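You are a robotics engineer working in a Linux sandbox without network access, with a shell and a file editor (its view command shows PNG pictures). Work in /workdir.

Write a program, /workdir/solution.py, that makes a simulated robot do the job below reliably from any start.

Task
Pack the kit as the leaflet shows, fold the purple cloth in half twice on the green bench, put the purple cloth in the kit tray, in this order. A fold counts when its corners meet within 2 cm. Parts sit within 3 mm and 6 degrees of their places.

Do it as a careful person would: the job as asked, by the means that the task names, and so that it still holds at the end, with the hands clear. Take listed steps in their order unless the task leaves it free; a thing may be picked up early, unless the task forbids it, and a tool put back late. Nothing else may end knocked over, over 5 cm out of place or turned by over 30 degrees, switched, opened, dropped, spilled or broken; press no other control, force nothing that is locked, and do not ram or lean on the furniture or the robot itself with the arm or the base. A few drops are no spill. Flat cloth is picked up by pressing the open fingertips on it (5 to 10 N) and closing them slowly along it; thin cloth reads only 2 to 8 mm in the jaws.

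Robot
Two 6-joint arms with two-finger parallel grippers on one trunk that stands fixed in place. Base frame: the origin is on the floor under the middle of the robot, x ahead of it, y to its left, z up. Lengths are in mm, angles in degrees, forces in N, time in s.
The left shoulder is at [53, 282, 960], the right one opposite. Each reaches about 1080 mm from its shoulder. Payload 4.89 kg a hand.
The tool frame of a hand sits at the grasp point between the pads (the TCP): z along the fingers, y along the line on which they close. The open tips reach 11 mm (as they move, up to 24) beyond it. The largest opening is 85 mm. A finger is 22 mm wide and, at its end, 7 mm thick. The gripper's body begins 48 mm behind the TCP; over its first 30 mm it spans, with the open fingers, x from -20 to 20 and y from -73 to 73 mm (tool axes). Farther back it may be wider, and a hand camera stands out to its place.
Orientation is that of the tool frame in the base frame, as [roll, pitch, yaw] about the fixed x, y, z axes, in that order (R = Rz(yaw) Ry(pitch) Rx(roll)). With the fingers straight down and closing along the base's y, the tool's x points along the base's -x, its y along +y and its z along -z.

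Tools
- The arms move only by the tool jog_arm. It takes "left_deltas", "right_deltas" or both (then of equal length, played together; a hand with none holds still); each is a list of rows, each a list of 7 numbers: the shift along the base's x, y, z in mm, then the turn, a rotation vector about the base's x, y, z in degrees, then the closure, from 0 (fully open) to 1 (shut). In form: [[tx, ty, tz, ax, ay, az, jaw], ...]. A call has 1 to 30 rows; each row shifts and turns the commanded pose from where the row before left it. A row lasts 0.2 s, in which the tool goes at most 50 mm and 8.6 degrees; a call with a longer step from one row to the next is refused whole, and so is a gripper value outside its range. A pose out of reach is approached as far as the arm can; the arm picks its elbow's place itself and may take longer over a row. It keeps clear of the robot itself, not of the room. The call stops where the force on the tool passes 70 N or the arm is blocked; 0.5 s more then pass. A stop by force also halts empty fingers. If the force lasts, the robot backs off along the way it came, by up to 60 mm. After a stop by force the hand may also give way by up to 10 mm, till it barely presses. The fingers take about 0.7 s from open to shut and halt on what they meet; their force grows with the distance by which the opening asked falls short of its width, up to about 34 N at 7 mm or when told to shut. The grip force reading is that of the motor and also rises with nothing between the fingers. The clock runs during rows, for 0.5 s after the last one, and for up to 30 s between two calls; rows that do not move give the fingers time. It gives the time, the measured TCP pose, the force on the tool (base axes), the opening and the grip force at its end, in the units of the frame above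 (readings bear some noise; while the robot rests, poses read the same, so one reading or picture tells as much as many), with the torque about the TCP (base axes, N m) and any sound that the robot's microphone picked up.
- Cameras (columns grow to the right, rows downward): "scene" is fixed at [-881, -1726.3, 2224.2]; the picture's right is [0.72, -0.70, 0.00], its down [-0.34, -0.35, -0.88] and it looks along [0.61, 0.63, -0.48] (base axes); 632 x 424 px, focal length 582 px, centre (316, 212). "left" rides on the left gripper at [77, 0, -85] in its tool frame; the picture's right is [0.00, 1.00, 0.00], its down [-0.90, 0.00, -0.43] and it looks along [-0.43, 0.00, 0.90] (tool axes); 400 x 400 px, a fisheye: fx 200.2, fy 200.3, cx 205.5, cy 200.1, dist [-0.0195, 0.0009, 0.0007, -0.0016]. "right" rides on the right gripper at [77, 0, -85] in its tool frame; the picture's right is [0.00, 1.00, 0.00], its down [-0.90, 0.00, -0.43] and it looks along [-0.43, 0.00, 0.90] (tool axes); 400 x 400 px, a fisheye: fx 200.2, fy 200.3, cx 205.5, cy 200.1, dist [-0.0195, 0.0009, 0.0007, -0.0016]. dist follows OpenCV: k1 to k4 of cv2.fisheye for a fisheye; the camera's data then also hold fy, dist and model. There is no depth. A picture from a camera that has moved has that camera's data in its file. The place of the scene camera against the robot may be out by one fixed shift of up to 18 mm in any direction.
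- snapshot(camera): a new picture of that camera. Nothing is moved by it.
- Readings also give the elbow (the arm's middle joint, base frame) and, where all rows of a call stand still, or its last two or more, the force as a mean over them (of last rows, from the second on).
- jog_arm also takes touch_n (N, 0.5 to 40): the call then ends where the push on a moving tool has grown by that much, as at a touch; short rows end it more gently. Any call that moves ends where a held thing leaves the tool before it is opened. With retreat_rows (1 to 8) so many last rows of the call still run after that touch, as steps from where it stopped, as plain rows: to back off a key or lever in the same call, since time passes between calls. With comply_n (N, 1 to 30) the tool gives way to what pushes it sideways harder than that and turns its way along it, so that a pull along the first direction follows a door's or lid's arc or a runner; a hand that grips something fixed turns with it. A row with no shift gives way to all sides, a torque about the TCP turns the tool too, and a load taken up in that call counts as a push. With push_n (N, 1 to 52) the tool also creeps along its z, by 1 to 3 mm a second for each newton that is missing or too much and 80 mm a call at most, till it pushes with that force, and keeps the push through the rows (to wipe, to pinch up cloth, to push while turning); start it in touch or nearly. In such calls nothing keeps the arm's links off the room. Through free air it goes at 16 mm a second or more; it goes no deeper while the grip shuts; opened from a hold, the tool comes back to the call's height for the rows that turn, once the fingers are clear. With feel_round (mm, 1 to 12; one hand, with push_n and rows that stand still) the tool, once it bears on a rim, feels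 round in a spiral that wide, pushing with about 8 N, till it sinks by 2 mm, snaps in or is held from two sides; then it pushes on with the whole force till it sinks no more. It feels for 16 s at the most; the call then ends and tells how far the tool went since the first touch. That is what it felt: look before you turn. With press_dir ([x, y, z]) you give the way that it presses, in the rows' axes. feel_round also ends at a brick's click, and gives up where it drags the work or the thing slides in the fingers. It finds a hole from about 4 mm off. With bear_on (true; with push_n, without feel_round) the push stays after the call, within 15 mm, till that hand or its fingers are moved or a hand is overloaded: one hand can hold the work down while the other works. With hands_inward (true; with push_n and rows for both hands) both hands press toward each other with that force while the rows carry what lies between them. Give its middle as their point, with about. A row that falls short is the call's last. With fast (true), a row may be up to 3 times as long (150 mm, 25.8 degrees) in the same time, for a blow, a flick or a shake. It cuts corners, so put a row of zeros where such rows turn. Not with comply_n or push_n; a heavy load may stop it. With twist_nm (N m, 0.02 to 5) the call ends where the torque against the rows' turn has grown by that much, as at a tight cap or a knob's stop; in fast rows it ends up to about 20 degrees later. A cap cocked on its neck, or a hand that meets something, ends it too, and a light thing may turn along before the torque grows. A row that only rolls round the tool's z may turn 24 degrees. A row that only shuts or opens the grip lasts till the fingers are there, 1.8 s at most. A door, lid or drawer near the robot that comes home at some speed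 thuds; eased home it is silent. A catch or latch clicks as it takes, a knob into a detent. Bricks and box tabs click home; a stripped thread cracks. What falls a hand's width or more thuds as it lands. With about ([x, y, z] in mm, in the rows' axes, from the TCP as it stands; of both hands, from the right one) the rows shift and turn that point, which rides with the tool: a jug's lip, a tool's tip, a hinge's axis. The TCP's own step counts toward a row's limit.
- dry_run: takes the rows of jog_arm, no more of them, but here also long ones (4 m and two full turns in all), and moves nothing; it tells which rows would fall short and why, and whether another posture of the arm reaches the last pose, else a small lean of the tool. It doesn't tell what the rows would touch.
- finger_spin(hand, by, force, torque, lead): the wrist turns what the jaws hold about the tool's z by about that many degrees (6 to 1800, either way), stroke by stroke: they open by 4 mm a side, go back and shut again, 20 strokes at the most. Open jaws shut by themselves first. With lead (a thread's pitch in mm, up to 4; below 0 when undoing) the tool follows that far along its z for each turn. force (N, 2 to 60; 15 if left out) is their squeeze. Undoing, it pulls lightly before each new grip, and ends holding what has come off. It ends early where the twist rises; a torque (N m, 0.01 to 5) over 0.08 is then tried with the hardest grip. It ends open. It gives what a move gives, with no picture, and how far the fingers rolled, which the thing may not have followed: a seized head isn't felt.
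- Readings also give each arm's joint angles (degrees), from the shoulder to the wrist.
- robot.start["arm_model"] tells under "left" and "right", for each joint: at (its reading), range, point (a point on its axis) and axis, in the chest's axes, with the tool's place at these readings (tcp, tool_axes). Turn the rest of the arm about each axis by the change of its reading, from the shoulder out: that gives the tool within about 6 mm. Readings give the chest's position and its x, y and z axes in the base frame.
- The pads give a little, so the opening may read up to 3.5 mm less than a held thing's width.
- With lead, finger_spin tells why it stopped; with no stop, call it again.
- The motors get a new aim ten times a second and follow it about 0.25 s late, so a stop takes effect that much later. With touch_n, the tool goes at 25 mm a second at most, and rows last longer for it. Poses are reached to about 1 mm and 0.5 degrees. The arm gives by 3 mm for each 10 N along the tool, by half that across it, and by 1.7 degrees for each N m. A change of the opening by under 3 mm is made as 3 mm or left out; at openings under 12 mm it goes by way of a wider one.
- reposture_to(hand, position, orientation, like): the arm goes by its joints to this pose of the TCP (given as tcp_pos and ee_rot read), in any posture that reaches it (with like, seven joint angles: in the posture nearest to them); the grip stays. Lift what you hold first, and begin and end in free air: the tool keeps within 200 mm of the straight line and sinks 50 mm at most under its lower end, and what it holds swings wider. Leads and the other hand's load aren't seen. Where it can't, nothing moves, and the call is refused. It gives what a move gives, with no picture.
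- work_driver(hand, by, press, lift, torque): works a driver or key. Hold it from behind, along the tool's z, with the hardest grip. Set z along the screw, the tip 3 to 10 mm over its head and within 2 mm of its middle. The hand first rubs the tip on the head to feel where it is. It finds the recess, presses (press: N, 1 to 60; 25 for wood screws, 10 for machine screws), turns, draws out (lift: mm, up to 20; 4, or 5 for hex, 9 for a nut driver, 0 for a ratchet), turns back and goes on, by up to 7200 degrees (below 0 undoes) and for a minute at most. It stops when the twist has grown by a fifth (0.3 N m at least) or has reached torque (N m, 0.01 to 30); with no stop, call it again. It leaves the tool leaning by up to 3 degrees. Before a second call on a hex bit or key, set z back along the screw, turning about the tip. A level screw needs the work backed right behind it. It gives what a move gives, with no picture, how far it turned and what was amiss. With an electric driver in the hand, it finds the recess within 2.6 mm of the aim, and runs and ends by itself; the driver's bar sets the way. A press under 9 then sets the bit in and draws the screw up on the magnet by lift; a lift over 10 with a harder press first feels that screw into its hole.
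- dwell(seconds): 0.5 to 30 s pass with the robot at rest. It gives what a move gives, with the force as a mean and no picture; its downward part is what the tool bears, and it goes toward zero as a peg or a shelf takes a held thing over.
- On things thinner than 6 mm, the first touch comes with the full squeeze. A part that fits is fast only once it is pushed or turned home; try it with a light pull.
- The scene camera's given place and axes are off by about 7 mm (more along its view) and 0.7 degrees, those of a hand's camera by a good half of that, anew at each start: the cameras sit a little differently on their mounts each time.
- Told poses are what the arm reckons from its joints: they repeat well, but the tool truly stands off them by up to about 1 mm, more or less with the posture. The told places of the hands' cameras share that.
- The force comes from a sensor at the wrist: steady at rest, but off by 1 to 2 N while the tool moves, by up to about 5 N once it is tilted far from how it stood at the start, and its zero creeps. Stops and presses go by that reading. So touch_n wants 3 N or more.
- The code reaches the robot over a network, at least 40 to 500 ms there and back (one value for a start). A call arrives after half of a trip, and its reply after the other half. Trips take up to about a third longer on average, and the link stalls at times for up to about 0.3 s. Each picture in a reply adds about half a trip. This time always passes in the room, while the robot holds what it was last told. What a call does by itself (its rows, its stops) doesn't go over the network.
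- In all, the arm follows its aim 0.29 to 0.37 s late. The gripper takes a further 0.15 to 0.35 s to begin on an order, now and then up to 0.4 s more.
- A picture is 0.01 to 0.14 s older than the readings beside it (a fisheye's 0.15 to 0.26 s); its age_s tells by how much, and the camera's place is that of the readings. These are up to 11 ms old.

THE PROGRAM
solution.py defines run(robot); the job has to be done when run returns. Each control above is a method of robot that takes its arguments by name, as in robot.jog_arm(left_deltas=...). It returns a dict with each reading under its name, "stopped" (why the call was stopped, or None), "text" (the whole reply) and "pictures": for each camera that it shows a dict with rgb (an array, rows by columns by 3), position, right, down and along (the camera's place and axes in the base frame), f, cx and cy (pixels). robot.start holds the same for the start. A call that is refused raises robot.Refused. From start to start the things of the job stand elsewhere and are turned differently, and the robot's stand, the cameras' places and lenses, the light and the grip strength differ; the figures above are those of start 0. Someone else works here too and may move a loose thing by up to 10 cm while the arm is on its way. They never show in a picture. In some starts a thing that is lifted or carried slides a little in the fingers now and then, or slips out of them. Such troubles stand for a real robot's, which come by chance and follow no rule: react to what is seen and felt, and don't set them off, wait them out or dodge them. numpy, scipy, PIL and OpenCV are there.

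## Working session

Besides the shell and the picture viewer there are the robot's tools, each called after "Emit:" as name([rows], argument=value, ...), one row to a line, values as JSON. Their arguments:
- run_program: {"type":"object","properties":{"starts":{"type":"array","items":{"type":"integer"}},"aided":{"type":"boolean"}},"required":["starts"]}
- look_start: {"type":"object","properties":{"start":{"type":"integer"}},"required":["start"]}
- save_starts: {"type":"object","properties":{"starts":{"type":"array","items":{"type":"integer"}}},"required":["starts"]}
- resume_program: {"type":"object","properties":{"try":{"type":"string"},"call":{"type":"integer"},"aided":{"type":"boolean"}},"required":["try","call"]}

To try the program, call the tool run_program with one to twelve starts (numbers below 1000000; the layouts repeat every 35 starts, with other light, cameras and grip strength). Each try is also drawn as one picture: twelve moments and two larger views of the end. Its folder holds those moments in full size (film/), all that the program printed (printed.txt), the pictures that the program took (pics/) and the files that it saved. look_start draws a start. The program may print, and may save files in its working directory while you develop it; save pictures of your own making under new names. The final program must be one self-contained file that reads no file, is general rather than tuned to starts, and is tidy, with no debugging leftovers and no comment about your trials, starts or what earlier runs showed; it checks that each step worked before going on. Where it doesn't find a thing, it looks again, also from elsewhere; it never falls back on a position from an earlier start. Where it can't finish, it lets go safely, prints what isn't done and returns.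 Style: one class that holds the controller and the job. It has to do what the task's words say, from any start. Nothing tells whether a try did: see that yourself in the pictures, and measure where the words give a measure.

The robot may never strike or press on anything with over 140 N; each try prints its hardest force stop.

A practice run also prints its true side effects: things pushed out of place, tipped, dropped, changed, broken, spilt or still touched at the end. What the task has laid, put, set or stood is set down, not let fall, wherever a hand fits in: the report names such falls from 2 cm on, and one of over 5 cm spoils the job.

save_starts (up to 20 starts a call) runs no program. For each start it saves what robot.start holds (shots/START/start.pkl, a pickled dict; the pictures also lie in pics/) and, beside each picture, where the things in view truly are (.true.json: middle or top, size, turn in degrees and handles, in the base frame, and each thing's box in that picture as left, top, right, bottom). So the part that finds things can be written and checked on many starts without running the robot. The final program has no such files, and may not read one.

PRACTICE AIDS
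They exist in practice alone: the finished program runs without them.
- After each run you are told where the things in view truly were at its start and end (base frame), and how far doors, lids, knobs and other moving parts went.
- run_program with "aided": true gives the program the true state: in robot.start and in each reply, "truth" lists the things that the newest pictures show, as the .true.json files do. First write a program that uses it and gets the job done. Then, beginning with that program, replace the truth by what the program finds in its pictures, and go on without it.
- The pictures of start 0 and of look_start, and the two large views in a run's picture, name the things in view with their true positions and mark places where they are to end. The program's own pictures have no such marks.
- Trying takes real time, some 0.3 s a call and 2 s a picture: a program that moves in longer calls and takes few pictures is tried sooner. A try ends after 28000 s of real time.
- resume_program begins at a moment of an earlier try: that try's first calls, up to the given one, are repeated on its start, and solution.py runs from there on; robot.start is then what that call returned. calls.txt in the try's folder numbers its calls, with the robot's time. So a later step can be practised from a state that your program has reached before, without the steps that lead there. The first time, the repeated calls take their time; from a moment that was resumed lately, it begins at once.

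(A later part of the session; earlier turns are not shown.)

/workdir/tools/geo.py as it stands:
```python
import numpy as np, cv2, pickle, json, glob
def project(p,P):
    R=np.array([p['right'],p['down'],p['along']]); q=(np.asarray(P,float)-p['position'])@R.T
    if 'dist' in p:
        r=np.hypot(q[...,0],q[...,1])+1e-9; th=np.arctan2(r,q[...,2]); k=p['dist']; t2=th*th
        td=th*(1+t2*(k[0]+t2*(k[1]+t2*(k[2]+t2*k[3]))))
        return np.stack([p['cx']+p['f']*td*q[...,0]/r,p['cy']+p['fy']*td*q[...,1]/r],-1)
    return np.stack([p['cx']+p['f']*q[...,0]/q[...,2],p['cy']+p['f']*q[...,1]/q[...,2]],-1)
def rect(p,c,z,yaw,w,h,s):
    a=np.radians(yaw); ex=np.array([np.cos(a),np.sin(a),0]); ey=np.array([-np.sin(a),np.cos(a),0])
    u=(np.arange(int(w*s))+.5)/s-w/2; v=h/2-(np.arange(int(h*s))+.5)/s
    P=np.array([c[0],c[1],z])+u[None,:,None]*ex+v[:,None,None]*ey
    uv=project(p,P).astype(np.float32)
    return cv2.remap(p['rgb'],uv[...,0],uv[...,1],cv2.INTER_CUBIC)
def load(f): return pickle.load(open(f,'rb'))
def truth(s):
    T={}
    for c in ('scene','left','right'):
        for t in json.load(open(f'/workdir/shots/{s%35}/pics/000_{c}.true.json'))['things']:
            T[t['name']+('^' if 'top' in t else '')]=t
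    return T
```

```bash
cd /workdir && cat src/p5_kit.py src/p6_cloth_see.py
```

```text
    # ------------------------------------------------------------------ packing the kit

    def park(self, hand):
        self.rise(hand, CARRY + 30)
        self.go(hand, *PARKED[hand], 85)

    def rise(self, hand, level):
        here = self.pose(hand)[0]
        return here[2] >= level or self.go(hand, at(here, level), step=30)

    def spot_part(self, view, part, radius):
        """The middle of a part's top if it shows within some distance of where it should be."""
        for xy, colour in self.find_tops(view, part.kind, part.foot, part.xy, radius + 20):
            seen = Part(part.kind, colour, xy)
            known = min((other for other in self.parts if other.kind == part.kind),
                        key=lambda other: self.colour_gap(seen, other))
            if known is part and np.linalg.norm(xy - part.xy) < radius:
                return xy
        return None

    def take(self, hand, part, axes, grip):
        """Closes the fingers on a standing part and lifts it; False if it is not there."""
        def tcp(above=0.0):
            return at(part.xy, part.top + above) - axes @ grip

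        self.rise(hand, CARRY + 30)
        self.go(hand, at(tcp(), CARRY + 35), axes, part.opening + 20)
        xy = self.spot_part(self.look(hand), part, 12)
        if xy is None:
            return False
        part.xy = xy
        self.go(hand, tcp(28), axes, part.opening, rows=3)
        xy = self.spot_part(self.look(hand), part, 5)
        if xy is None:
            return False
        part.xy = xy
        self.go(hand, tcp(28), axes)
        if not self.go(hand, tcp(), axes, step=5, touch_n=6):
            self.rise(hand, CARRY + 30)
            return False
        self.settle(hand, tcp(), axes)
        self.go(hand, gap=0)
        if abs(self.reading[hand + "_finger_gap"] - 2 * part.radius) > 4:
            self.release(hand, part.opening)
            return False
        return self.go(hand, tcp(CARRY - part.foot), step=25)

    def holds(self, hand, part):
        return self.reading[hand + "_finger_gap"] > 2 * part.radius - 6

    def insert(self, hand, part, axes, grip):
        """Stands the held part on its peg or in its hole and lets go; False if it is lost on the way."""
        seat = KINDS[part.kind]["seat"]
        behind = heading(bearing(axes[:, 0]))       # stop short of the rack, so that the part does not hide it
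        for distance in (85, 120, 60):
            self.go(hand, at(self.slot_place("tube", part.slot) - distance * behind, CARRY + part.height)
                    - axes @ grip, axes, step=35)
            view = self.look(hand)
            if not self.holds(hand, part):
                return False
            if self.track_tray(view, self.slot_place(part.kind, part.slot)):
                break
            self.find_tray(hand)
        else:
            raise Failure("the rack is not to be made out")
        here, turned = self.pose(hand)
        top = here + turned @ grip
        xy = self.fit_circle(view, part.kind, top, top[2])
        self.dbg = None if xy is None else (xy - top[:2]).round(1)
        if xy is not None:
            grip = turned.T @ (at(xy, top[2]) - here)

        def tcp(foot):
            return at(self.slot_place(part.kind, part.slot), foot + part.height) - axes @ grip

        entry = (PEG_TOP if part.kind == "spool" else RACK_TOP) + 5
        self.play({hand: (tcp(CARRY), axes, None)}, {hand: (tcp(entry), axes, None)}, step=20)
        self.settle(hand, tcp(entry), axes)
        self.go(hand, tcp(seat - 3), axes, step=3, touch_n=5)
        self.note("down", hand, self.pose(hand)[0] - tcp(seat))
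        if self.pose(hand)[0][2] > tcp(seat + 4)[2] and self.holds(hand, part):
            self.go(hand, rows=10, push_n=8, press_dir=[0, 0, -1], feel_round=4)
            self.note("felt", hand, self.pose(hand)[0] - tcp(seat))
        self.release(hand, part.opening)
        return True

    def release(self, hand, opening):
        self.go(hand, gap=opening)
        self.go(hand, self.pose(hand)[0] + 55 * UP, step=20)

    def is_seated(self, hand, part):
        """Checks by sight that the part stands in its slot, and notes that."""
        self.track_tray(self.look(hand), self.slot_place(part.kind, part.slot))
        placed = Part(part.kind, part.colour, self.slot_place(part.kind, part.slot), KINDS[part.kind]["seat"])
        xy = self.fit_circle(self.view, part.kind, placed.xy, placed.top)
        self.note("seated", hand, None if xy is None else self.tray_axes @ (xy - placed.xy))
        if xy is not None and np.linalg.norm(xy - placed.xy) < 3.5:
            part.xy, part.foot, part.seated = placed.xy, placed.foot, True
        return part.seated

    def use(self, hand):
        """Gets the other hand out of the way."""
        if hand != self.busy:
            self.park(self.busy)
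            self.busy = hand

    def set_down(self, hand, tcp, axes, opening):
        """Brings the held part over a pose, lowers it till it touches and lets go."""
        self.go(hand, tcp + 90 * UP, axes, step=35)
        self.go(hand, tcp - 4 * UP, axes, step=4, touch_n=5)
        self.release(hand, opening)

    def stand_up(self, part, xy):
        """Stands up a part that lies near xy; False if it is not there or cannot be got at."""
        def unwind(gap=None):       # by way of the middle of the wrist's range
            self.rise("right", CARRY + 45)
            self.go("right", (self.pose("right")[0] + [760, -180, 900]) / 2, attitude(-15, 0), gap)

        for _ in range(4):
            foot = float(self.level_at(xy))
            match, xy, way = self.find_lying(self.look_down_at(xy), part, foot, 65)
            if match < LYING_MATCH or any(other is not part and np.linalg.norm(other.xy - xy) < other.radius + 6
                                          for other in self.parts):
                return False
            part.xy, part.foot = xy, foot
            plan = self.plan_righting(part, way)
            self.note("righting", "right", [match * 100, *xy, way] + ([plan[2], *plan[3], plan[4]] if plan else []))
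            if plan is None:
                return False
            (tcp, axes), put, opening, spot, upright = plan
            unwind(opening)
            self.play(*({"right": (tcp + up * UP, axes, None)} for up in (110, 62)))
            self.go("right", tcp - 2 * UP, axes, step=4, touch_n=6)
            self.go("right", gap=0)
            held = self.holds("right", part)
            if held:
                unwind()
                self.set_down("right", *put, opening)
                xy = spot
            else:
                self.release("right", opening)
            unwind(85)
            if held and upright:
                part.xy, part.foot = spot, float(self.level_at(spot))
                return True
        return False

    def hand_over(self, part):
        """Stands a part in the tray's empty compartment, where the other hand can take it over."""
        for u, v in ((-40, -40), (0, -50), (-40, -70), (30, -60), (-70, -60)):
            there = Part(part.kind, part.colour, self.on_tray(u, v), TRAY_FLOOR, part.slot)
            plan = self.plan_transfer("right", part, there.xy, there.foot)
            if plan and self.plan_packing("left", there):
                take, put, grip = plan
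                self.use("right")
                if not self.take("right", part, take, grip):
                    return False
                self.set_down("right", at(there.xy, there.top) - put @ grip, put, part.opening)
                part.xy, part.foot = there.xy, there.foot
                return True
        raise Failure(f"no hand can bring a {part.kind} to its place")

    def plan_packing(self, hand, part):
        return self.plan_transfer(hand, part, self.slot_place(part.kind, part.slot), KINDS[part.kind]["seat"])

    def pack_part(self, part):
        for _ in range(8):
            hand, plan = next(((hand, plan) for hand in ("right", "left") if (plan := self.plan_packing(hand, part))),
                              (None, None))
            if plan is None:
                if self.hand_over(part):
                    continue
            else:
                take, put, grip = plan
                self.use(hand)
                try:
                    if (self.take(hand, part, take, grip) and self.insert(hand, part, put, grip)
                            and self.is_seated(hand, part)):
                        return
                except Failure:
                    self.set_down(hand, at(part.xy, part.top) - take @ grip, take, part.opening)
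                    raise
            self.use("right")
            self.go("right", gap=85)
            self.find_again(part)
        raise Failure(f"a {part.kind} does not go into its place")

    def pack_kit(self):
        self.calibrate("left")
        self.play({"left": (*PARKED["left"], None), "right": ([700, -220, 1000], attitude(-70, 0), None)},
                  {"right": ([720, -100, 980], attitude(50, 25, 180), None)})
        self.calibrate("right")
        self.read_leaflet(self.find_parts())
        for kind in KINDS:
            for part in sorted((part for part in self.parts if part.kind == kind),
                               key=lambda part: -self.slot_place(kind, part.slot)[1]):
                self.pack_part(part)
        self.use("left")

    # ------------------------------------------------------------------ seeing the cloth

    @staticmethod
    def purple(image):
        tint = chroma(image)
        return (tint[..., 1] > np.maximum(tint[..., 0], 0.26)) & (tint[..., 0] > 0)

    def cloth_outline(self, view, points, least=4000):
        """Those of a plane's grid of points that lie on the cloth's outline; None if no cloth shows."""
        image = self.sample(view, points)
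        tint, purple = chroma(image), self.purple(image)
        labels = ndimage.label(cv2.morphologyEx(purple.astype(np.uint8), cv2.MORPH_CLOSE, disc(6)))[0]
        body = labels == np.bincount(labels[purple], minlength=2)[1:].argmax() + 1
        if body.sum() < least:
            return None
        bench = (tint[..., 0] < -0.15) & (tint[..., 1] > -0.45)
        blue = image[..., 2] - image[..., 1] * (np.exp(np.median(tint[bench, 1])) if bench.sum() > 200 else 0.85)
        hem = (cv2.dilate(body.astype(np.uint8), disc(9)) > 0) & (blue > 0.45 * np.median(blue[body & purple]))
        whole = cv2.morphologyEx((body | hem).astype(np.uint8), cv2.MORPH_CLOSE, disc(3))
        outline = max(cv2.findContours(whole, cv2.RETR_EXTERNAL, cv2.CHAIN_APPROX_NONE)[0], key=cv2.contourArea)
        return points[outline[:, 0, 1], outline[:, 0, 0]]

    @staticmethod
    def corner(outline, direction):
        """The corner of an outline that points in a direction."""
        reach = outline @ direction
        return np.average(outline, 0, np.exp(reach - reach.max())) + 4.0 * direction

    def cloth_corners(self, view, middle, half, z=CLOTH_TOP):
        """The corners of the lying cloth: near left, near right, far right, far left; or None."""
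        outline = self.cloth_outline(view, at(plan_grid(middle, half), z))
        if outline is None or np.abs(outline[:, :2] - middle[:2]).max() > half - 2:
            return None
        yaw = (cv2.minAreaRect(outline[:, :2].astype(np.float32))[2] + 45) % 90 - 45
        return np.array([self.corner(outline[:, :2], way) for way in heading(yaw + np.array([135, 225, 315, 45]))])

    def see_cloth(self, near=None, height=240):
        """The corners of the cloth on the bench, from a view that is right above it and shows all of it."""
        places = [] if near is None else [at(near, BENCH + height) - [15, 0, 0]]
        places += [(800, 400, 1060), (720, 300, 1080), (760, 540, 1080), (880, 330, 1040)]
        self.go("left", gap=85)
        for place in places:
            for _ in range(3):
                view = self.look_from("left", place, attitude(0, 0))
                corners = self.cloth_corners(view, view.origin, 330)
                if corners is None:
                    break
                middle, nearest = corners.mean(0), corners[:, 0].min()
                if (np.linalg.norm(middle - view.origin[:2]) < 70
                        and view.origin[0] - nearest < 0.61 * (view.origin[2] - BENCH)):
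                    return corners
                place = (min(middle[0], nearest + 0.5 * height), middle[1], BENCH + height)
        raise Failure("the cloth is not to be seen")

    def stripes_lie_across(self, corners):
        """Whether the newest view shows the open cloth's stripes running from left to right."""
        share = np.linspace(0.1, 0.9, 160)[:, None]
        left, right = (corners[near] + share * (corners[far] - corners[near]) for near, far in ((0, 3), (1, 2)))
        light = self.sample(self.view, at(left[:, None] + share * (right - left)[:, None], CLOTH_TOP))[..., 1]
        return np.abs(np.diff(light, axis=0)).mean() > np.abs(np.diff(light, axis=1)).mean()

    def middle_line(self, corners):
        """Where the line across the open cloth's middle meets its wavy left and right side, in the newest view."""
        middle, yaw = corners.mean(0), self.yaw_of(corners)
        outline = self.cloth_outline(self.view, at(plan_grid(middle, 200), CLOTH_TOP))[:, :2]
        along, across = heading(np.array([yaw, yaw + 90])) @ (outline - middle).T
        return [middle + np.median(across[(np.abs(along) < 16) & (side * across > 0)]) * heading(yaw + 90)
                for side in (1, -1)]

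    def find_edge(self, y):
        """Finds how far ahead the bench's near edge is, from right above it."""
        x = 615.0
        for shift in (0, 60, -60, 120):
            view = self.look_from("left", (x, y + shift, 960), attitude(0, 0))
            image, grid = self.plan_view(view, BENCH, view.origin, 130)
            green = chroma(image).sum(-1) < -0.2
            green &= chroma(image)[..., 0] < -0.12
            if green.mean() < 0.05:
                x += 60
                continue
            level = image[..., 1] - image[..., 0]
            top = ndimage.binary_opening(level > 0.4 * np.median(level[green]), np.ones((7, 1)))
            starts = grid[top.argmax(0), 0, 0][top.any(0)]
            x = float(np.percentile(starts, 30))
            if abs(x - view.origin[0]) < 40 and np.mean(np.abs(starts - x) < 4) > 0.35:
                self.edge = x - EDGE_BAND
                return
        raise Failure("the bench's edge is not to be seen")

    def see_flap(self, y):
        """How far left the outermost stripe is, of the cloth's end that hangs over the bench's edge near y."""
        for back, aside in ((120, 0), (130, 25), (110, -20)):
            view = self.look_from("left", (self.edge - back, y + aside, 875), attitude(0, 0))
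            ys = y + np.arange(-60, 61.0)
            points = np.stack(np.broadcast_arrays(self.edge - 3, ys[:, None], BENCH - np.arange(16, 32.0)), -1)
            band = self.sample(view, points).mean(1)
            cloth = ndimage.binary_opening(chroma(band)[:, 1] > 0.2, np.ones(15))
            light = ndimage.white_tophat(band[:, 1] + band[:, 2], 11) * ndimage.binary_dilation(cloth, iterations=9)
            stripes, count = ndimage.label(light > 0.4 * light.max())
            if count and not cloth[-10]:
                return float(np.average(ys, weights=light * (stripes == count)))
        raise Failure("the hanging end of the cloth is not to be seen")

    def see_corner(self, view, near, way):
        """The corner of the lying cloth that should be near a point and point along a bearing, or None."""
        outline = self.cloth_outline(view, at(plan_grid(near, 40), CLOTH_TOP), 300)
        corner = None if outline is None else self.corner(outline[:, :2], heading(way))
        return corner if corner is not None and np.abs(corner - near).max() < 30 else None
```

```bash
cd /workdir && cat src/p7_cloth.py src/p9_run.py
```

```text
    # ------------------------------------------------------------------ handling the cloth

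    @staticmethod
    def tips_at(point, axes, gap=None):
        """A hand's part of a leg that puts the middle of its shut fingertips at a point."""
        return np.asarray(point, float) - FINGER_TIP * axes[:, 2], axes, gap

    def lowest_tip_at(self, point, axes, gap=None):
        """As tips_at, but for the lower edge of the fingertips of a leaning hand."""
        return self.tips_at(point + 11 * np.clip(axes[2, 0] / 0.2, -1, 1) * axes[:, 0], axes, gap)

    def steepest(self, hand, point, toward, lean, roll):
        """Tool axes that lean by so much, or by as much more as the fingertips need to get to a point."""
        while lean < 48 and not self.in_reach(hand, *self.tips_at(point, attitude(toward, lean, roll))[:2]):
            lean += 3
        return attitude(toward, lean, roll)

    def press(self, spots, gap, force, level):
        """Sets open fingertips down on the cloth; spots maps hands to (xy, axes)."""
        self.play(*({hand: self.lowest_tip_at(at(xy, z), axes, gap) for hand, (xy, axes) in spots.items()}
                    for z in (level + 45, level)), step=40)
        for _ in range(3):
            self.play({**dict.fromkeys(spots, (None, None, None)), "rows": 10}, push_n=force, press_dir=DOWNWARD)
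            if all(self.reading[hand + "_contact_force"][2] > force - 4 for hand in spots):
                break

    def pinch(self, spots, gap, level, rows):
        """Pinches the cloth up off the bench, and tells whether each hand has some of it."""
        self.press(spots, gap, 8, level)
        self.play({**dict.fromkeys(spots, (None, None, 0)), "rows": rows}, push_n=8, press_dir=DOWNWARD)
        self.play({**{hand: (self.pose(hand)[0] + 4 * UP, None, None) for hand in spots}, "rows": 3}, {"rows": 2})
        return self.has_cloth(*spots)

    def has_cloth(self, *hands):
        return all(0.7 < self.reading[hand + "_finger_gap"] < 15 for hand in hands)

    def expect_cloth(self, *hands):
        if not self.has_cloth(*hands):
            raise Failure("the cloth has slipped from the fingers")

    def unpinch(self, hands, gap):
        """Lets a pinched fold go and smooths it out."""
        self.play({**dict.fromkeys(hands, (None, None, None)), "rows": 6}, push_n=6, press_dir=DOWNWARD)
        self.play({**dict.fromkeys(hands, (None, None, gap)), "rows": 8}, push_n=6, press_dir=DOWNWARD)
        self.play({hand: (self.pose(hand)[0] + 70 * UP, None, None) for hand in hands}, step=20)

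    def slide(self, start, yaw, path, end_yaw, level=CLOTH_TOP, gap=80):
        """Presses the left fingertips on the cloth and slides it along a path, turning it on the way."""
        self.go("left", at(start, 850), attitude(yaw, 0), gap)
        self.press({"left": (start, attitude(yaw, 0))}, gap, 7, level)
        z = self.pose("left")[0][2]
        yaws = np.linspace(yaw, end_yaw, len(path) + 1)[1:]
        self.play(*({"left": (at(xy, z), attitude(way, 0), None)} for xy, way in zip(path, yaws)),
                  step=12, twist=3.5, push_n=7, press_dir=DOWNWARD)
        self.go("left", at(self.pose("left")[0], 800), step=40)

    def tray_wall(self):
        """How far to the left the tray reaches."""
        return self.on_tray(*(TRAY_HALF * [[1, 1], [1, -1], [-1, 1], [-1, -1]]).T)[:, 1].max()

    def first_fold_legs(self, spots, ahead):
        """The way of the pinched middle of the cloth: up till both halves hang, then down toward the robot."""
        across = np.cross(UP, at(ahead, 0))
        return [{hand: self.lowest_tip_at(at(xy + forward * ahead, BENCH + up), turn(across, -pitch) @ axes)
                 for hand, (xy, axes) in spots.items()}
                for forward, up, pitch in ((0, 20, 0), (10, 60, 8), (40, 145, 20), (40, 118, 20), (-20, 96, 30),
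                                           (-85, 32, 45), (-105, 10, 45))]

    def plan_first_fold(self):
        """Where the cloth's middle is to lie, how it is to be turned, and how the right hand leans
        to get to it over the packed tray."""
        best, shape = (-np.inf, None), self.hand_shape(32)
        for yaw, nearer, aside, lean in product((0, -10, -20), (0, 22), range(0, 72, 8), range(22, 50, 2)):
            ahead, left = heading(yaw), heading(yaw + 90)
            xy = np.array([self.edge + CLOTH / 2 + 5 - nearer, self.tray_wall() + 28 - CLOTH / 2 * ahead[1] + aside])
            axes = attitude(yaw + 90, lean, 180)
            cost = 0.02 * aside + 0.05 * lean + 0.25 * nearer - 0.3 * yaw
            if 10 - cost <= best[0]:
                continue
            poses = [self.lowest_tip_at(at(xy + forward * ahead, BENCH), axes) for forward in (0, 20)]
            poses += [leg["right"] for leg in self.first_fold_legs({"right": (xy, axes)}, ahead)]
            if all(self.in_reach("right", *pose[:2]) for pose in poses):
                worth = min(10, *(self.clearance(None, xy, pose[0] + shape @ pose[1].T) for pose in poses)) - cost
                if worth > best[0]:
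                    best = (worth, (xy + (CLOTH / 2 - 14) * left, yaw, lean))
        if best[1] is None:
            raise Failure("the tray leaves no room to fold the cloth within reach")
        return best[1]

    @staticmethod
    def yaw_of(corners):
        return bearing(corners[0] + corners[3] - corners[1] - corners[2]) - 90

    @staticmethod
    def sides_of(corners):
        """The lengths of the left, near, right and far side."""
        return np.linalg.norm(corners - np.roll(corners, 1, 0), axis=1)

    def pull_out(self, corners):
        """Draws a ridge out of the open cloth, by the far or left end of the side that it has shortened."""
        sides = self.sides_of(corners)
        other, end = sorted(corners[[sides.argmin() - 1, sides.argmin()]], key=sum)
        start, yaw = end + 55 * unit(corners.mean(0) - end), self.yaw_of(corners)
        self.slide(start, yaw, [start + (CLOTH - sides.min() + 12) * unit(end - other)], yaw, gap=30)

    def lay_out(self, middle, yaw, near):
        """Slides the open cloth till it lies flat around a point, with its stripes along the first fold
        and turned as asked; gives its corners."""
        for _ in range(9):
            corners = self.see_cloth(near)
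            near, now, sides = corners.mean(0), self.yaw_of(corners), self.sides_of(corners)
            if np.abs(sides - CLOTH).max() > 100:
                raise Failure("the cloth does not lie open")
            if sides.min() < CLOTH - 14 - 0.3 * max(0, self.edge - corners[:, 0].min()):       # overhang droops
                self.note("ridge", "left", sides)
                self.pull_out(corners)
            elif not self.stripes_lie_across(corners):
                free = np.array([self.edge + 185, max(near[1], self.tray_wall() + 195)])
                self.slide(near, now - 45, [0.3 * near + 0.7 * free] + [free] * 4, 45, BENCH - 3)
                near = free
            elif np.linalg.norm(near - middle) > 9 or abs(now - yaw) > 4:
                way = bearing(middle - near)        # draw it by its leading part, since pushing raises ridges
                self.slide(near + 55 * heading(way), now, [middle + 55 * heading(way + yaw - now)], yaw, BENCH - 3)
                near = middle
            else:
                return corners
        raise Failure("the cloth cannot be laid out for folding")

    def fold_once(self, near):
        """Pinches the cloth at both ends of its middle line, lifts it and lays it down doubled."""
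        middle, turned, lean = self.plan_first_fold()
        for inset in (4.5, 7.5, 3.0, 6.0):
            corners = self.lay_out(middle, turned, near)
            yaw = self.yaw_of(corners)
            ahead, left = heading(yaw), heading(yaw + 90)
            left_end, right_end = self.middle_line(corners)
            spots = {"left": (left_end - 19.5 * left, attitude(yaw - 90, 8)),
                     "right": (right_end + inset * left + 1.5 * ahead, attitude(yaw + 90, lean, 180))}
            over = {hand: self.lowest_tip_at(at(xy, BENCH + 130), axes, 32) for hand, (xy, axes) in spots.items()}
            self.play({"left": (at(middle + [-20, 150], 920), attitude(-45, 0), None),
                       "right": ([640, 0, 970], attitude(60, lean, 180), None)}, over)
            if self.pinch(spots, 32, BENCH + 5, 6):
                legs = self.first_fold_legs(spots, ahead)
                self.play(legs[0], step=15)
                if self.halves_match(corners) and self.has_cloth(*HANDS):
                    break
            self.unpinch(HANDS, 32)
            self.park("right")
            near = middle
        else:
            raise Failure("the cloth cannot be pinched up")
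        self.play(*legs[1:3], step=15)
        self.probe("top1")
        self.expect_cloth(*HANDS)
        self.play(*legs[3:], step=12)
        self.probe("down1")
        self.play({**dict.fromkeys(HANDS, (None, None, 16)), "rows": 2})
        self.play(*({hand: (self.pose(hand)[0] + at(-back * ahead, up), None, None) for hand in HANDS}
                    for back, up in ((25, 6), (40, 60), (40, 130))), step=15)
        self.park("right")
        strip = self.see_cloth(middle - 40 * ahead)
        if np.abs(self.sides_of(strip) - CLOTH * np.array([0.5, 1, 0.5, 1])).max() > 25:
            raise Failure("the first fold has not come out right")
        return strip

    def halves_match(self, corners):
        """Whether each hand has drawn in the corners on both sides of its pinch by about as much."""
        yaw = self.yaw_of(corners)
        ahead = heading(yaw)
        for hand, pair in (("left", (0, 3)), ("right", (1, 2))):
            view = self.look(hand)
            ends = [self.see_corner(view, corners[k] + drawn * ahead, yaw + 135 + 90 * k)
                    for k, drawn in zip(pair, (15, -15))]
            uneven = 0 if any(end is None for end in ends) else (np.mean(ends, 0) - corners[[*pair]].mean(0)) @ ahead
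            self.probe("half" + hand, uneven=uneven)
            if abs(uneven) > 6.5:
                return False
        return True

    def hang_over_edge(self, strip):
        """Turns the doubled cloth end on to the robot and slides that end over the bench's edge.

        Gives how far left the outermost stripe of the hanging end is, and the far left corner on the bench.
        """
        x, wall = self.edge + CLOTH / 2 + 4, self.tray_wall()
        y = min(wall + 150, np.sqrt(1040 ** 2 - (self.edge + 120) ** 2) - 372)
        yaw = bearing(strip[3] - strip[2]) - 90
        self.slide(strip[2:].mean(0) - 64 * heading(yaw), yaw - 90, [(x, wall + 160), (x, wall + 150), (x, y)], 0)
        strip = self.see_cloth((x, y))
        yaw = bearing(strip[3] - strip[0])
        start = strip[0] + (OVERHANG + 28) * heading(yaw) - 68 * heading(yaw + 90)
        self.slide(start, yaw, [(self.edge + 25, y)], 0)
        wanted = np.array([self.edge + CLOTH - OVERHANG, y + CLOTH / 4])
        for aside in (30, 60, 0):
            view = self.look_from("left", (self.edge + 130, y + aside, 955), attitude(0, 0))
            far = self.see_corner(view, wanted, 45)
            if far is not None and abs(far[0] - wanted[0]) < 12:
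                return self.see_flap(wanted[1]), far
            if far is not None:
                self.slide(far - [120, CLOTH / 4], 0, [wanted - [120, CLOTH / 4]], 0)
        raise Failure("the cloth does not hang over the bench's edge as it should")

    @staticmethod
    def sideways(hand, inward, lean, roll):
        """Tool axes for a hand that points at the cloth from its own side, mirrored for the other hand."""
        return attitude(-SIDE[hand] * inward, lean, ROLL[hand] + SIDE[hand] * roll)

    def take_flap(self, ys, z):
        """Closes both hands on the hanging flap by its faces, each from its own side."""
        gaps = {"left": 48, "right": 66}

        def leg(back, out, shut=False):
            poses = {}
            for hand in HANDS:
                axes = self.sideways(hand, 52, 80, 14)
                point = np.array([self.edge + 36.4 - 0.633 * gaps[hand], ys[hand] + SIDE[hand] * out, z])
                poses[hand] = self.tips_at(point - back * axes[:, 2], axes, 0 if shut else gaps[hand])
            return poses

        self.play(*({"right": ([560, -50, 950], attitude(60, 20, roll), None)} for roll in (-60, 60)),
                  {"left": ([self.edge - 40, ys["left"] + 120, 850], self.sideways("left", 52, 35, 0), gaps["left"]),
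                   "right": ([self.edge - 60, ys["right"] - 160, 860], self.sideways("right", 52, 40, 45), gaps["right"])},
                  leg(70, 14), step=30)
        for _ in range(3):
            self.play(leg(25, 12), step=30)
            self.play(leg(-3, 0), step=10, touch_n=8)
            self.reading = self.robot.dwell(seconds=0.5)
            self.play({**leg(0, 0, shut=True), "rows": 6}, {"rows": 3})
            if self.has_cloth(*HANDS):
                return
            self.play({**leg(0, 0), "rows": 5})
            z += 5
        raise Failure("the hanging end of the cloth cannot be taken")

    def draw_out(self, hand):
        """Opens the fingers a little and draws them out sideways from between the cloth's layers."""
        self.go(hand, gap=14, rows=3)
        self.play(*({hand: (self.pose(hand)[0] + [10, SIDE[hand] * out, up], None, None)}
                    for out, up in ((24, 6), (44, 60))), step=8)

    def fold_twice(self, strip):
        """Takes the doubled cloth by its near end and turns that over onto the far end."""
        stripe, far = self.hang_over_edge(strip)
        ys = {"left": stripe - 22.5, "right": stripe - 102.5}
        z = BENCH - max(52, CLOTH - 12 - (far[0] - self.edge))
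        self.take_flap(ys, z)
        self.probe("took")
        lowest = {"left": 0, "right": BENCH + (46 if ys["right"] - self.tray_wall() < 90 else 21)}

        def leg(x, level, roll, share, slack):
            return {hand: self.tips_at(
                [x, ys[hand] - SIDE[hand] * slack, max(level, lowest[hand] * (share > 0.5))],
                self.sideways(hand, 52 + share * {"left": 23, "right": 6}[hand], 80 - 32 * min(1, 1.3 * share),
                              min(roll, {"left": 255, "right": 260}[hand]))) for hand in HANDS}

        crease = far[0] - CLOTH / 2 - 2
        self.play(leg(self.edge - 22, z + 6, 34, 0, 3.6), leg(self.edge - 30, BENCH - 5, 90, 0.1, 12),
                  leg(self.edge - 22, BENCH + 35, 135, 0.2, 12), leg(self.edge + 15, BENCH + 75, 165, 0.35, 12),
                  leg(crease, BENCH + 98, 185, 0.5, 12), step=12)
        seen = self.see_corner(self.look("left"), far - [8, 0], 45)       # the far end gives a little
        far = far - [8, 0] if seen is None else seen
        self.probe("up", far=far, flap=stripe)
        shift = far[1] - 32.5 - ys["left"]
        ys = {hand: y + shift for hand, y in ys.items()}
        self.play(leg(crease + 65, BENCH + 65, 215, 0.8, 9.6), leg(far[0] - 28, BENCH + 32, 270, 1, 4.8),
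                  leg(far[0] - 20, BENCH + 14, 270, 1, 2), step=10)
        self.probe("laid")
        self.draw_out("right")
        self.probe("open")
        pin = np.array([far[0] - 45, ys["left"] - 48])      # hold the layers down while the other hand leaves
        self.press({"right": (pin, self.steepest("right", at(pin, BENCH + 50), 58, 25, -80))}, 14, 5, BENCH + 12)
        self.probe("pin")
        self.draw_out("left")
        self.rise("right", BENCH + 90)
        self.play({"left": ([self.edge + 100, ys["left"] + 20, 880], self.sideways("left", 30, 20, 100), None),
                   "right": ([600, -50, 950], attitude(60, 20, -90), None)})
        square = self.see_cloth(far - CLOTH / 4, 190)
        if np.abs(self.sides_of(square) - CLOTH / 2).max() > 34:
            raise Failure("the second fold has not come out right")
        return square

    def fold_cloth(self):
        near = self.see_cloth().mean(0)
        self.find_edge(near[1])
        self.square = self.fold_twice(self.fold_once(near))

    def offer_corner(self, square, way):
        """Turns the folded cloth and slides it till its loose corners stick out over the bench's edge.

        They now point along the bearing way; it gives their place at the end.
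        """
        def turn_left(middle, corner):
            return (CORNER_WAY - bearing(corner - middle) + 180) % 360 - 180

        outward = heading(CORNER_WAY)
        wanted = np.array([self.edge - CORNER_OUT, max(square[:, 1].mean(), self.tray_wall() + 150) + 60])
        middle, corner = square.mean(0), square[np.argmax(square @ heading(way))]
        for _ in range(3):      # turn it first, while the bench bears all of it
            end, spin = np.array([self.edge + 130, wanted[1] - 46]), turn_left(middle, corner)
            self.slide(middle, -spin / 2, [end] * 3, spin / 2)
            square = self.see_cloth(end, 190)
            middle, corner = square.mean(0), square[np.argmax(square @ outward)]
            if abs(turn_left(middle, corner)) < 25:
                break
        diagonal = np.linalg.norm(corner - square[np.argmin(square @ outward)])
        spin, end = turn_left(middle, corner), wanted - np.linalg.norm(corner - middle) * outward
        for _ in range(3):      # the loose corners droop now, so go by the one opposite them
            self.slide(middle, -spin / 2, [end], spin / 2)
            square = self.see_cloth(end, 190)
            corner = square[np.argmin(square @ outward)] + diagonal * outward
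            self.probe("edge", want=wanted, seen=square, est=corner)
            if abs(corner[0] - wanted[0]) < 6:
                return corner
            middle, spin, end = end, 0, end + wanted - corner
        raise Failure("the folded cloth does not slide to the bench's edge")

    def take_corner(self, corner):
        """Closes the level left hand on the corners that stick out, one finger below and one above."""
        axes, ahead = attitude(-50, 78, 90), heading(-50)
        tip = corner + (self.edge - 10.5 - corner[0]) / ahead[0] * ahead

        def leg(back, up, gap=None):
            return {"left": self.tips_at(at(tip - back * ahead, BENCH + up), axes, gap)}

        self.play({"left": (at(tip - 90 * ahead, 860), attitude(-50, 30, 45), 44)}, leg(70, 40), leg(55, -6), step=30)
        self.play(leg(0, -6), step=10)
        self.play({**leg(0, 4, 0), "rows": 8}, {"rows": 3})
        self.probe("pinched")
        if not self.has_cloth("left"):
            self.play({**leg(0, -6, 44), "rows": 5}, leg(55, -6), leg(70, 40), step=15)
            self.go("left", at(tip, 900), attitude(-30, 10, 20))
            return False
        self.play(*({"left": self.tips_at(at(tip + forward * heading(CORNER_WAY - 180), BENCH + up),
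                                          attitude(-50, lean, 90))}
                    for forward, up, lean in ((5, 35, 60), (50, 110, 25), (85, 175, 10), (85, 240, 10))), step=14)
        return True

    def lay_in_tray(self):
        """Lets the hanging cloth down into the compartment, far corner first, and draws it out flat."""
        yaw = bearing(self.tray_axes[0]) % 180 - 90
        diagonal, toward = heading(yaw - 45), yaw - 45 - 50 - (CORNER_WAY - 180)
        end = self.on_tray(0, COMPARTMENT_V) + 4 * heading(yaw) - 18 * heading(yaw + 90) - 70 * diagonal

        def leg(xy, up):
            point = at(xy, TRAY_FLOOR + up)
            return {"left": self.tips_at(point, self.steepest("left", point, toward, 15, 90))}

        self.play({**leg(end + 70 * diagonal, 235), "right": ([600, -250, 950], None, None)}, step=25)
        self.expect_cloth("left")
        self.play(leg(end + 145 * diagonal, 170), step=14)
        self.play(*(leg(end + forward * diagonal, up)
                    for forward, up in ((112, 148), (62, 113), (26, 74), (2, 35), (0, 10))), step=10)
        self.probe("down")
        self.go("left", gap=16, rows=5)
        self.play(*(leg(end - back * heading(toward), up) for back, up in ((24, 22), (30, 70))), step=6)

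    def stow_cloth(self):
        """Takes the folded cloth by its four loose corners, so that they stay together,
        and lays it into the tray's compartment."""
        self.find_tray("left")
        square, way = self.square, 45
        for _ in range(3):
            if self.take_corner(self.offer_corner(square, way)):
                break
            square, way = self.see_cloth(square.mean(0), 190), CORNER_WAY
        else:
            raise Failure("the folded cloth cannot be taken")
        self.lay_in_tray()
        middle = self.on_tray(0, COMPARTMENT_V)
        view = self.look_from("left", at(middle, 950), attitude(-20, 12))
        lying = self.cloth_corners(view, middle, 170, TRAY_FLOOR + 5)
        if lying is None or (np.abs((lying - middle) @ self.tray_axes.T) > COMPARTMENT_HALF + 10).any():
            raise Failure("the cloth does not lie in the compartment")
    # ------------------------------------------------------------------ the job

    def let_go(self):
        """Sets down what a hand may hold, opens the hands and lifts them clear."""
        for hand in HANDS:
            here = self.pose(hand)[0]
            if self.gap[hand] < 1 and self.reading[hand + "_finger_gap"] > 0.7 and here[2] > BENCH + 30:
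                self.go(hand, at(here, BENCH + 30), step=5, touch_n=5)
            self.go(hand, gap=max(self.gap[hand], 45))
            if self.edge is not None and here[2] < BENCH:
                self.go(hand, self.pose(hand)[0] - 90 * self.pose(hand)[1][:, 2], step=20)
            self.rise(hand, CARRY + 80)

    def work(self):
        steps = {"packing the kit": self.pack_kit, "folding the cloth": self.fold_cloth,
                 "putting the cloth in the tray": self.stow_cloth}
        for number, step in enumerate(steps.values()):
            try:
                step()
            except (Failure, self.robot.Refused) as trouble:
                print(f"Not done: {', '.join(list(steps)[number:])} ({trouble}).")
                self.let_go()
                return
        print("The kit is packed, and the folded cloth lies in the tray.")


def run(robot):
    KitPacker(robot).work()
```

```bash
cd /workdir && cat src/dbg.py src/x1.py src/x3.py; cat tmp/u8.py; ls runs/072_start86 runs/072_start87; cat runs/072_start87/printed.txt | head -40
```

```text
import pickle, traceback
class Spy:
    def __init__(s, robot): s.r = robot; s.start = robot.start; s.Refused = robot.Refused; s.truth = {}; s.n = 0; s.calls = 0; s.take(robot.start)
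    def take(s, r):
        for t in r.get('truth') or []:
            s.truth[t['name'] + ('^' if 'top' in t else '')] = t
    def __getattr__(s, k):
        f = getattr(s.r, k)
        def g(**kw):
            r = f(**kw); s.take(r); s.last = r; s.calls += 1
            if r.get('stopped') and ('left the tool' not in r['stopped'] or 'right hand' in r['stopped']) and 'as much as was asked' not in r['stopped'] and 'it sank' not in r['stopped']: print(f' #{s.calls} STOP', r['stopped'][11:60], end=' ')
            if any('reach' in x for x in r): print(f'#{s.calls} REACH', end=' ')
            if k == 'jog_arm':
                for x in r:
                    if 'sound' in x or 'heard' in x or 'microph' in x: print(f'   #{s.calls}', x, str(r[x])[:80])
            return r
        return g
class Dev(KitPacker):
    def look(s, hand):
        v = super().look(hand); r = s.robot; r.n += 1
        import sys
        fr = sys._getframe(1); fr = fr.f_back if fr.f_code.co_name == 'look_from' else fr
        d = dict(v.lens); d.update(cam=hand, tag=fr.f_code.co_name, truth=r.last.get('truth'), mount=s.mount[hand], call=r.calls,
                                   read={k: x for k, x in s.reading.items() if k not in ('pictures', 'truth', 'text', 'arm_model')})
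        pickle.dump(d, open(f'v{r.n:03d}_{hand}_{d["tag"]}.pkl', 'wb'))
        return v
    def note(s, tag, hand, v):
        if v is None or np.abs(v).max() > 2.5:
            print(f' #{s.robot.calls}', tag, I(v), *([s.dbg] if tag == 'down' else []), end=' ')
    def calibrate(s, hand):
        super().calibrate(hand); t = s.robot.truth.get('kit tray')
    def pack_part(s, part):
        print(f'{part.kind[0]}{part.slot}', end=''); super().pack_part(part)
    def find_again(s, part):
        print('AGAIN', s.robot.n, end=' '); super().find_again(part); print(part.xy.round(), end=' ')
def run(robot):
    d = Dev(Spy(robot))
    try: d.work()
    except Exception: print(traceback.format_exc()[-700:])
def I(v): return None if v is None else np.round(v).astype(int).tolist()
def spread(C): return int(round(np.linalg.norm(C[:, None] - C, axis=-1).max()))
class Dev2(Dev):
    def C(s):
        t = s.robot.truth.get('purple cloth'); return None if t is None else np.array(t['own_corners'])
    def stow_cloth(s):
        super().stow_cloth(); s.prc('f3')
    def prc(s, tag):
        C = s.C()
        if C is not None: M = C - C.mean(0); print('\n ', tag, spread(C), 'x', I(M[:, 0]), 'y', I(M[:, 1]), 'z', I(C[:, 2] - 741), end=' ')
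    def find_edge(s, y):
        super().find_edge(y); t = s.robot.truth.get('green bench^'); print('edge', t and round(s.edge - t['top'][0] + 283, 1), end=' ')
    def plan_first_fold(s):
        r = super().plan_first_fold(); print('plan', round(r[0][1] - s.tray_wall()), round(r[0][0] - s.edge), r[1:], end=' '); return r
    def lay_out(s, *a):
        c = super().lay_out(*a); C = s.C(); print('flat', C is not None and I((c - C[:, :2]).mean(0)), end=' '); return c
    def halves_match(s, spots, corners, ahead):
        if SAVE: s.look('left'); s.look('right')
        return super().halves_match(spots, corners, ahead)
    def fold_once(s, near):
        c = super().fold_once(near); C = s.C()
        if C is not None: print('\n  f1', I((C[0] - C[3])[:2]), I((C[1] - C[2])[:2]), end=' ')
        return c
    def see_flap(s, y):
        c = super().see_flap(y); C = s.C(); print('flap', c is not None and C is not None and round(c - C[[0, 3], 1].mean(), 1), end=' '); return c
    def see_corner(s, view, near, way):
        c = super().see_corner(view, near, way); C = s.C(); print('far', c is not None and C is not None and I(c - C[1:3, :2].mean(0)), end=' '); return c
    def fold_twice(s, strip):
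        c = super().fold_twice(strip); s.prc('f2'); C = s.C(); print('seen', C is not None and I(c[3] - C[:, :2].mean(0)), end=''); return c
    def cloth_only(s):
        s.calibrate('left')
        s.play({"left": ([600, 520, 1030], attitude(0, 0), None), "right": ([700, -220, 1000], attitude(-70, 0), None)}, {"right": ([600, -150, 960], attitude(50, 20, 180), None)})
        s.leaflet_foot = 980; s.fold_cloth(); s.stow_cloth()
SAVE = True; MODE = 'work'
def run(robot):
    d = Dev2(Spy(robot))
    try: getattr(d, MODE)()
    except Exception: print(traceback.format_exc()[-500:])
import os, json
DEF = dict(ll=8, ins=0, g=32, stop="", full=0, spin=1, pats=[], px=45, py=48, spy=0)
def variant():
    for f in sorted(os.listdir('/workdir/tmp/q')):
        try: os.rename('/workdir/tmp/q/'+f,'/workdir/tmp/qd/'+f)
        except OSError as e: continue
        v = json.load(open('/workdir/tmp/qd/'+f)); return {**DEF, **v}
    return DEF
LOG = {}
class Done(Exception): pass
class X(Dev2):
    def C(s):
        C = super().C(); return None if C is None else np.roll(C, s.v['spin'], 0)
    def rec(s, tag, **k):
        t = s.robot.truth.get('purple cloth')
        if tag in LOG: old = LOG.pop(tag); LOG[tag + '_' + str(old['call'])] = old
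        LOG[tag] = dict(C=s.C(), t=t, L=s.pose('left'), R=s.pose('right'), gap=[s.reading[h + '_finger_gap'] for h in HANDS], E=s.edge, tray=(s.tray_middle, s.tray_axes), call=s.robot.calls, mount=s.mount['left'], **k)
        pickle.dump(LOG, open('log.pkl', 'wb'))
    def probe(s, tag, **k):
        if tag not in ('up', 'top1', 'down1', 'before', 'edge', 'open', 'pin', 'halfleft', 'halfright') or s.v['spy']: s.look('left')
        if s.v['spy'] and tag in ('edge', 'in', 'pinched', 'hang'):
            if tag == 'edge': c = at(k['want'], 745); s.go('right', c + [-70, -150, 60], attitude(60, 62, 180), 85)
            s.look('right')
        s.rec(tag, **k)
    def prc(s, tag, **k): s.rec(tag, **k); print(tag, spread(s.C()), end=' ')
    def see_flap(s, y):
        c = KitPacker.see_flap(s, y); s.rec('flap', seen=c); return c
    def halves_match(s, *a): return KitPacker.halves_match(s, *a)
    def see_corner(s, *a): return KitPacker.see_corner(s, *a)
    def calibrate(s, h): KitPacker.calibrate(s, h)
    def find_edge(s, y): KitPacker.find_edge(s, y)
    def plan_first_fold(s): return KitPacker.plan_first_fold(s)
    def lay_out(s, *a):
        c = KitPacker.lay_out(s, *a); s.rec('flat', seen=c); return c
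    def fold_once(s, near):
        c = KitPacker.fold_once(s, near); s.rec('f1', seen=c)
        if s.v['stop'] == 'f1': raise Done()
        return c
    def fold_twice(s, strip):
        c = KitPacker.fold_twice(s, strip); s.prc('f2', seen=c); return c
    def pat(s, i, s0, s1, g0, g1, f):
        C = s.C(); k = C[:, :2].mean(0); D = unit(k - s.robot.truth['purple cloth']['centre'][:2]); A = attitude(bearing(D), 0)
        s.press({'left': (k - s0 * D, A)}, g0, f, TRAY_FLOOR + 8)
        p = s.pose('left')[0]
        if s1 != s0 or g0 != g1: s.go('left', p + at((s0 - s1) * D, 0), None, g1, rows=8, push_n=f, press_dir=DOWNWARD)
        s.go('left', s.pose('left')[0] + 50 * UP, step=15)
        s.look_from('left', at(k - 60 * D, 930), A); s.prc(f'pat{i}')
    def cloth_only(s):
        LOG['v'] = s.v
        s.calibrate('left')
        s.play({"left": ([600, 520, 1030], attitude(0, 0), None), "right": ([700, -220, 1000], attitude(-70, 0), None)}, {"right": ([600, -150, 960], attitude(50, 20, 180), None)})
        s.leaflet_foot = 980; s.fold_cloth(); s.stow_cloth()
        for i, v in enumerate(s.v['pats']): s.pat(i, *v)
SAVE = False
def resumed(d, robot):
    import glob
    for f in glob.glob('/workdir/runs/05[4-9]_*/log.pkl') + glob.glob('/workdir/runs/0[6-9]*/log.pkl'):
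        L = pickle.load(open(f, 'rb'))
        if 'f2' in L and 'seen' in L['f2'] and np.allclose(L['f2']['L'][0], robot.start['left_tcp_pos'], atol=0.3):
            g = L['f2']; d.edge = g['E']; d.tray_middle, d.tray_axes = g['tray']; d.square = g['seen']; d.leaflet_foot = 980
            d.mount['left'] = g.get('mount') if 'mount' in g else pickle.load(open(sorted(glob.glob(f[:-7] + 'v*see_cloth.pkl'))[-1], 'rb'))['mount']
            d.gap = {h: min(85, robot.start[h + '_finger_gap']) for h in HANDS}; LOG['v'] = d.v; LOG['f2'] = {k: x for k, x in g.items() if k != 'seen'}
            return True
def run(robot):
    d = X(Spy(robot)); d.v = variant()
    try:
        if robot.start['time'] < 1 and d.v['full']: LOG['v'] = d.v; d.work()
        elif robot.start['time'] < 1: d.cloth_only()
        else: assert resumed(d, robot); d.stow_cloth()
    except Done: pass
    except Exception: print(traceback.format_exc()[-300:])
class H(X):
    def pack_part(s, part):
        s.count = getattr(s, 'count', 0) + 1
        if s.count in s.v.get('ho', (2, 8)):
            try: print('HO', s.hand_over(part), end=' ')
            except Failure as e: print('HO fail', end=' ')
        super().pack_part(part)
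    def use(s, hand):
        if hand != s.busy: print('use', hand, end=' ')
        super().use(hand)
def run(robot):
    d = H(Spy(robot)); d.v = variant()
    try: LOG['v'] = d.v; d.work()
    except Exception: print(traceback.format_exc()[-400:])
import sys; sys.path[:0]=['/workdir/tmp']
from t7 import *
R=[]
for n,L in [x for r in ('061','067','069','070','071') for x in logs(r)]:
    k0=sorted([k for k in L if k.startswith('flat')],key=lambda k:L[k]['call'])[0]
    for f in glob.glob(f'/workdir/runs/{n[:4]}start{n[4:]}/v*see_cloth.pkl'):
        p=pickle.load(open(f,'rb'))
        if p['call']==L[k0]['call']: break
    k=S.KitPacker.__new__(S.KitPacker); k.mount={'left':p['mount']}; v=k.as_view('left',p); C=L[k0]['C'][:,:2]; seen=L[k0]['seen']
    yaw=k.yaw_of(seen); ahead,left=S.heading(yaw),S.heading(yaw+90); m=seen.mean(0)
    o=k.cloth_outline(v,S.at(S.plan_grid(m,200),741))[:,:2]
    b=o[np.abs((o-m)@ahead)<16]; l=b[(b-m)@left>0].mean(0); r=b[(b-m)@left<0].mean(0)
    R.append([(l-C[[0,3]].mean(0))@left,(r-C[[1,2]].mean(0))@left,(l-seen[[0,3]].mean(0))@left,(r-seen[[1,2]].mean(0))@left,(m-C[[0,3]].mean(0))@ahead,(m-C[[1,2]].mean(0))@ahead,(seen[[0,3]].mean(0)-C[[0,3]].mean(0))@ahead,(seen[[1,2]].mean(0)-C[[1,2]].mean(0))@ahead])
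R=np.array(R); np.set_printoptions(precision=1,suppress=True); print(R.mean(0),R.std(0),R.min(0),R.max(0),sep='\n')
runs/072_start86:
calls.txt
film
film.png
log.pkl
pics
printed.txt
solution.py
v001_left_find_tray.pkl
v002_left_find_tray.pkl
v003_left_calibrate.pkl
v004_left_calibrate.pkl
v005_left_calibrate.pkl
v006_right_find_tray.pkl
v007_right_calibrate.pkl
v008_right_find_tray.pkl
v009_right_find_tray.pkl
v010_right_find_tray.pkl
v011_right_calibrate.pkl
v012_right_find_tray.pkl
v013_right_find_tray.pkl
v014_right_find_tray.pkl
v015_right_calibrate.pkl
v016_right_calibrate.pkl
v017_right_calibrate.pkl
v018_right_survey.pkl
v019_right_survey.pkl
v020_right_survey.pkl
v021_right_survey.pkl
v022_right_survey.pkl
v023_right_read_leaflet.pkl
v024_right_take.pkl
v025_right_take.pkl
v026_right_insert.pkl
v027_right_survey.pkl
v028_right_survey.pkl
v029_right_look_down_at.pkl
v030_right_take.pkl
v031_right_take.pkl
v032_right_insert.pkl
v033_right_is_seated.pkl
v034_right_take.pkl
v035_right_take.pkl
v036_right_take.pkl
v037_right_take.pkl
v038_right_insert.pkl
v039_right_is_seated.pkl
v040_right_take.pkl
v041_right_take.pkl
v042_right_insert.pkl
v043_right_is_seated.pkl
v044_right_take.pkl
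v045_right_take.pkl
v046_right_insert.pkl
v047_right_is_seated.pkl
v048_right_take.pkl
v049_right_take.pkl
v050_right_insert.pkl
v051_right_is_seated.pkl
v052_right_take.pkl
v053_right_take.pkl
v054_right_insert.pkl
v055_right_is_seated.pkl
v056_right_take.pkl
v057_right_take.pkl
v058_right_insert.pkl
v059_right_is_seated.pkl
v060_right_take.pkl
v061_right_take.pkl
v062_right_take.pkl
v063_right_take.pkl
v064_right_insert.pkl
v065_right_is_seated.pkl
v066_right_take.pkl
v067_right_take.pkl
v068_right_insert.pkl
v069_right_is_seated.pkl
v070_right_take.pkl
v071_right_take.pkl
v072_right_insert.pkl
v073_right_is_seated.pkl
v074_left_see_cloth.pkl
v075_left_find_edge.pkl
v076_left_see_cloth.pkl
v077_left_see_cloth.pkl
v078_left_see_cloth.pkl
v079_left_halves_match.pkl
v080_right_halves_match.pkl
v081_left_see_cloth.pkl
v082_left_see_cloth.pkl
v083_left_hang_over_edge.pkl
v084_left_see_flap.pkl
v085_left_probe.pkl
v086_left_fold_twice.pkl
v087_left_probe.pkl
v088_left_see_cloth.pkl
v089_left_find_tray.pkl
v090_left_find_tray.pkl
v091_left_find_tray.pkl
v092_left_find_tray.pkl
v093_left_find_tray.pkl
v094_left_find_tray.pkl

runs/072_start87:
calls.txt
film
film.png
pics
printed.txt
solution.py
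v001_left_find_tray.pkl
v002_left_find_tray.pkl
v003_left_calibrate.pkl
v004_left_calibrate.pkl
v005_left_calibrate.pkl
v006_right_find_tray.pkl
v007_right_calibrate.pkl
v008_right_calibrate.pkl
v009_right_calibrate.pkl
v010_right_survey.pkl
v011_right_survey.pkl
v012_right_survey.pkl
v013_right_survey.pkl
v014_right_survey.pkl
v015_right_survey.pkl
v016_right_survey.pkl
v017_right_survey.pkl
v018_right_survey.pkl
v019_right_survey.pkl
v020_right_survey.pkl
Not done: packing the kit, folding the cloth, putting the cloth in the tray (five spools and five tubes are not to be seen).
```

```bash
cd /workdir && cat tools/va.py; cat runs/072_start86/printed.txt; python tools/va.py 072_start86 5 0.8 find_tray; ls -t tmp | head -3
```

```text
import sys,glob; sys.path[:0]=['/workdir/tools']
from geo import *; from mont import mont
# va.py dir cols scale [tags] : all pictures of a try
ims=[];labs=[]
for f in sorted(glob.glob(f'/workdir/runs/{sys.argv[1]}/v*.pkl')):
    if sys.argv[4:] and not any(t in f for t in sys.argv[4:]): continue
    p=load(f); im=p['rgb']
    if p['cam']=='scene':
        c=project(p,[680,330,780]).astype(int); im=cv2.resize(im[c[1]-45:c[1]+45,c[0]-45:c[0]+45],(400,400),interpolation=cv2.INTER_CUBIC)
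    ims.append(im); labs.append(f.split('/')[-1][1:-4])
mont(ims,'/workdir/tmp/a.png',int(sys.argv[2]),float(sys.argv[3]),labels=labs)
s0 #85 STOP row 10 (right hand): the held thing left the tool    #85 heard thud
AGAIN 26 [ 705. -145.] HO True s1s2s3s4t0t1HO True t2 #326 down [0, 1, 19] [0.8 0.1] t3 #353 down [-1, 0, 19] [-0.3  0.8] t4 #380 down [0, 0, 20] [-2.4  1.3] use left f2 12 #497 REACH Not done: putting the cloth in the tray (the kit tray is not to be seen).
a.png
u8.py
u7.py
```

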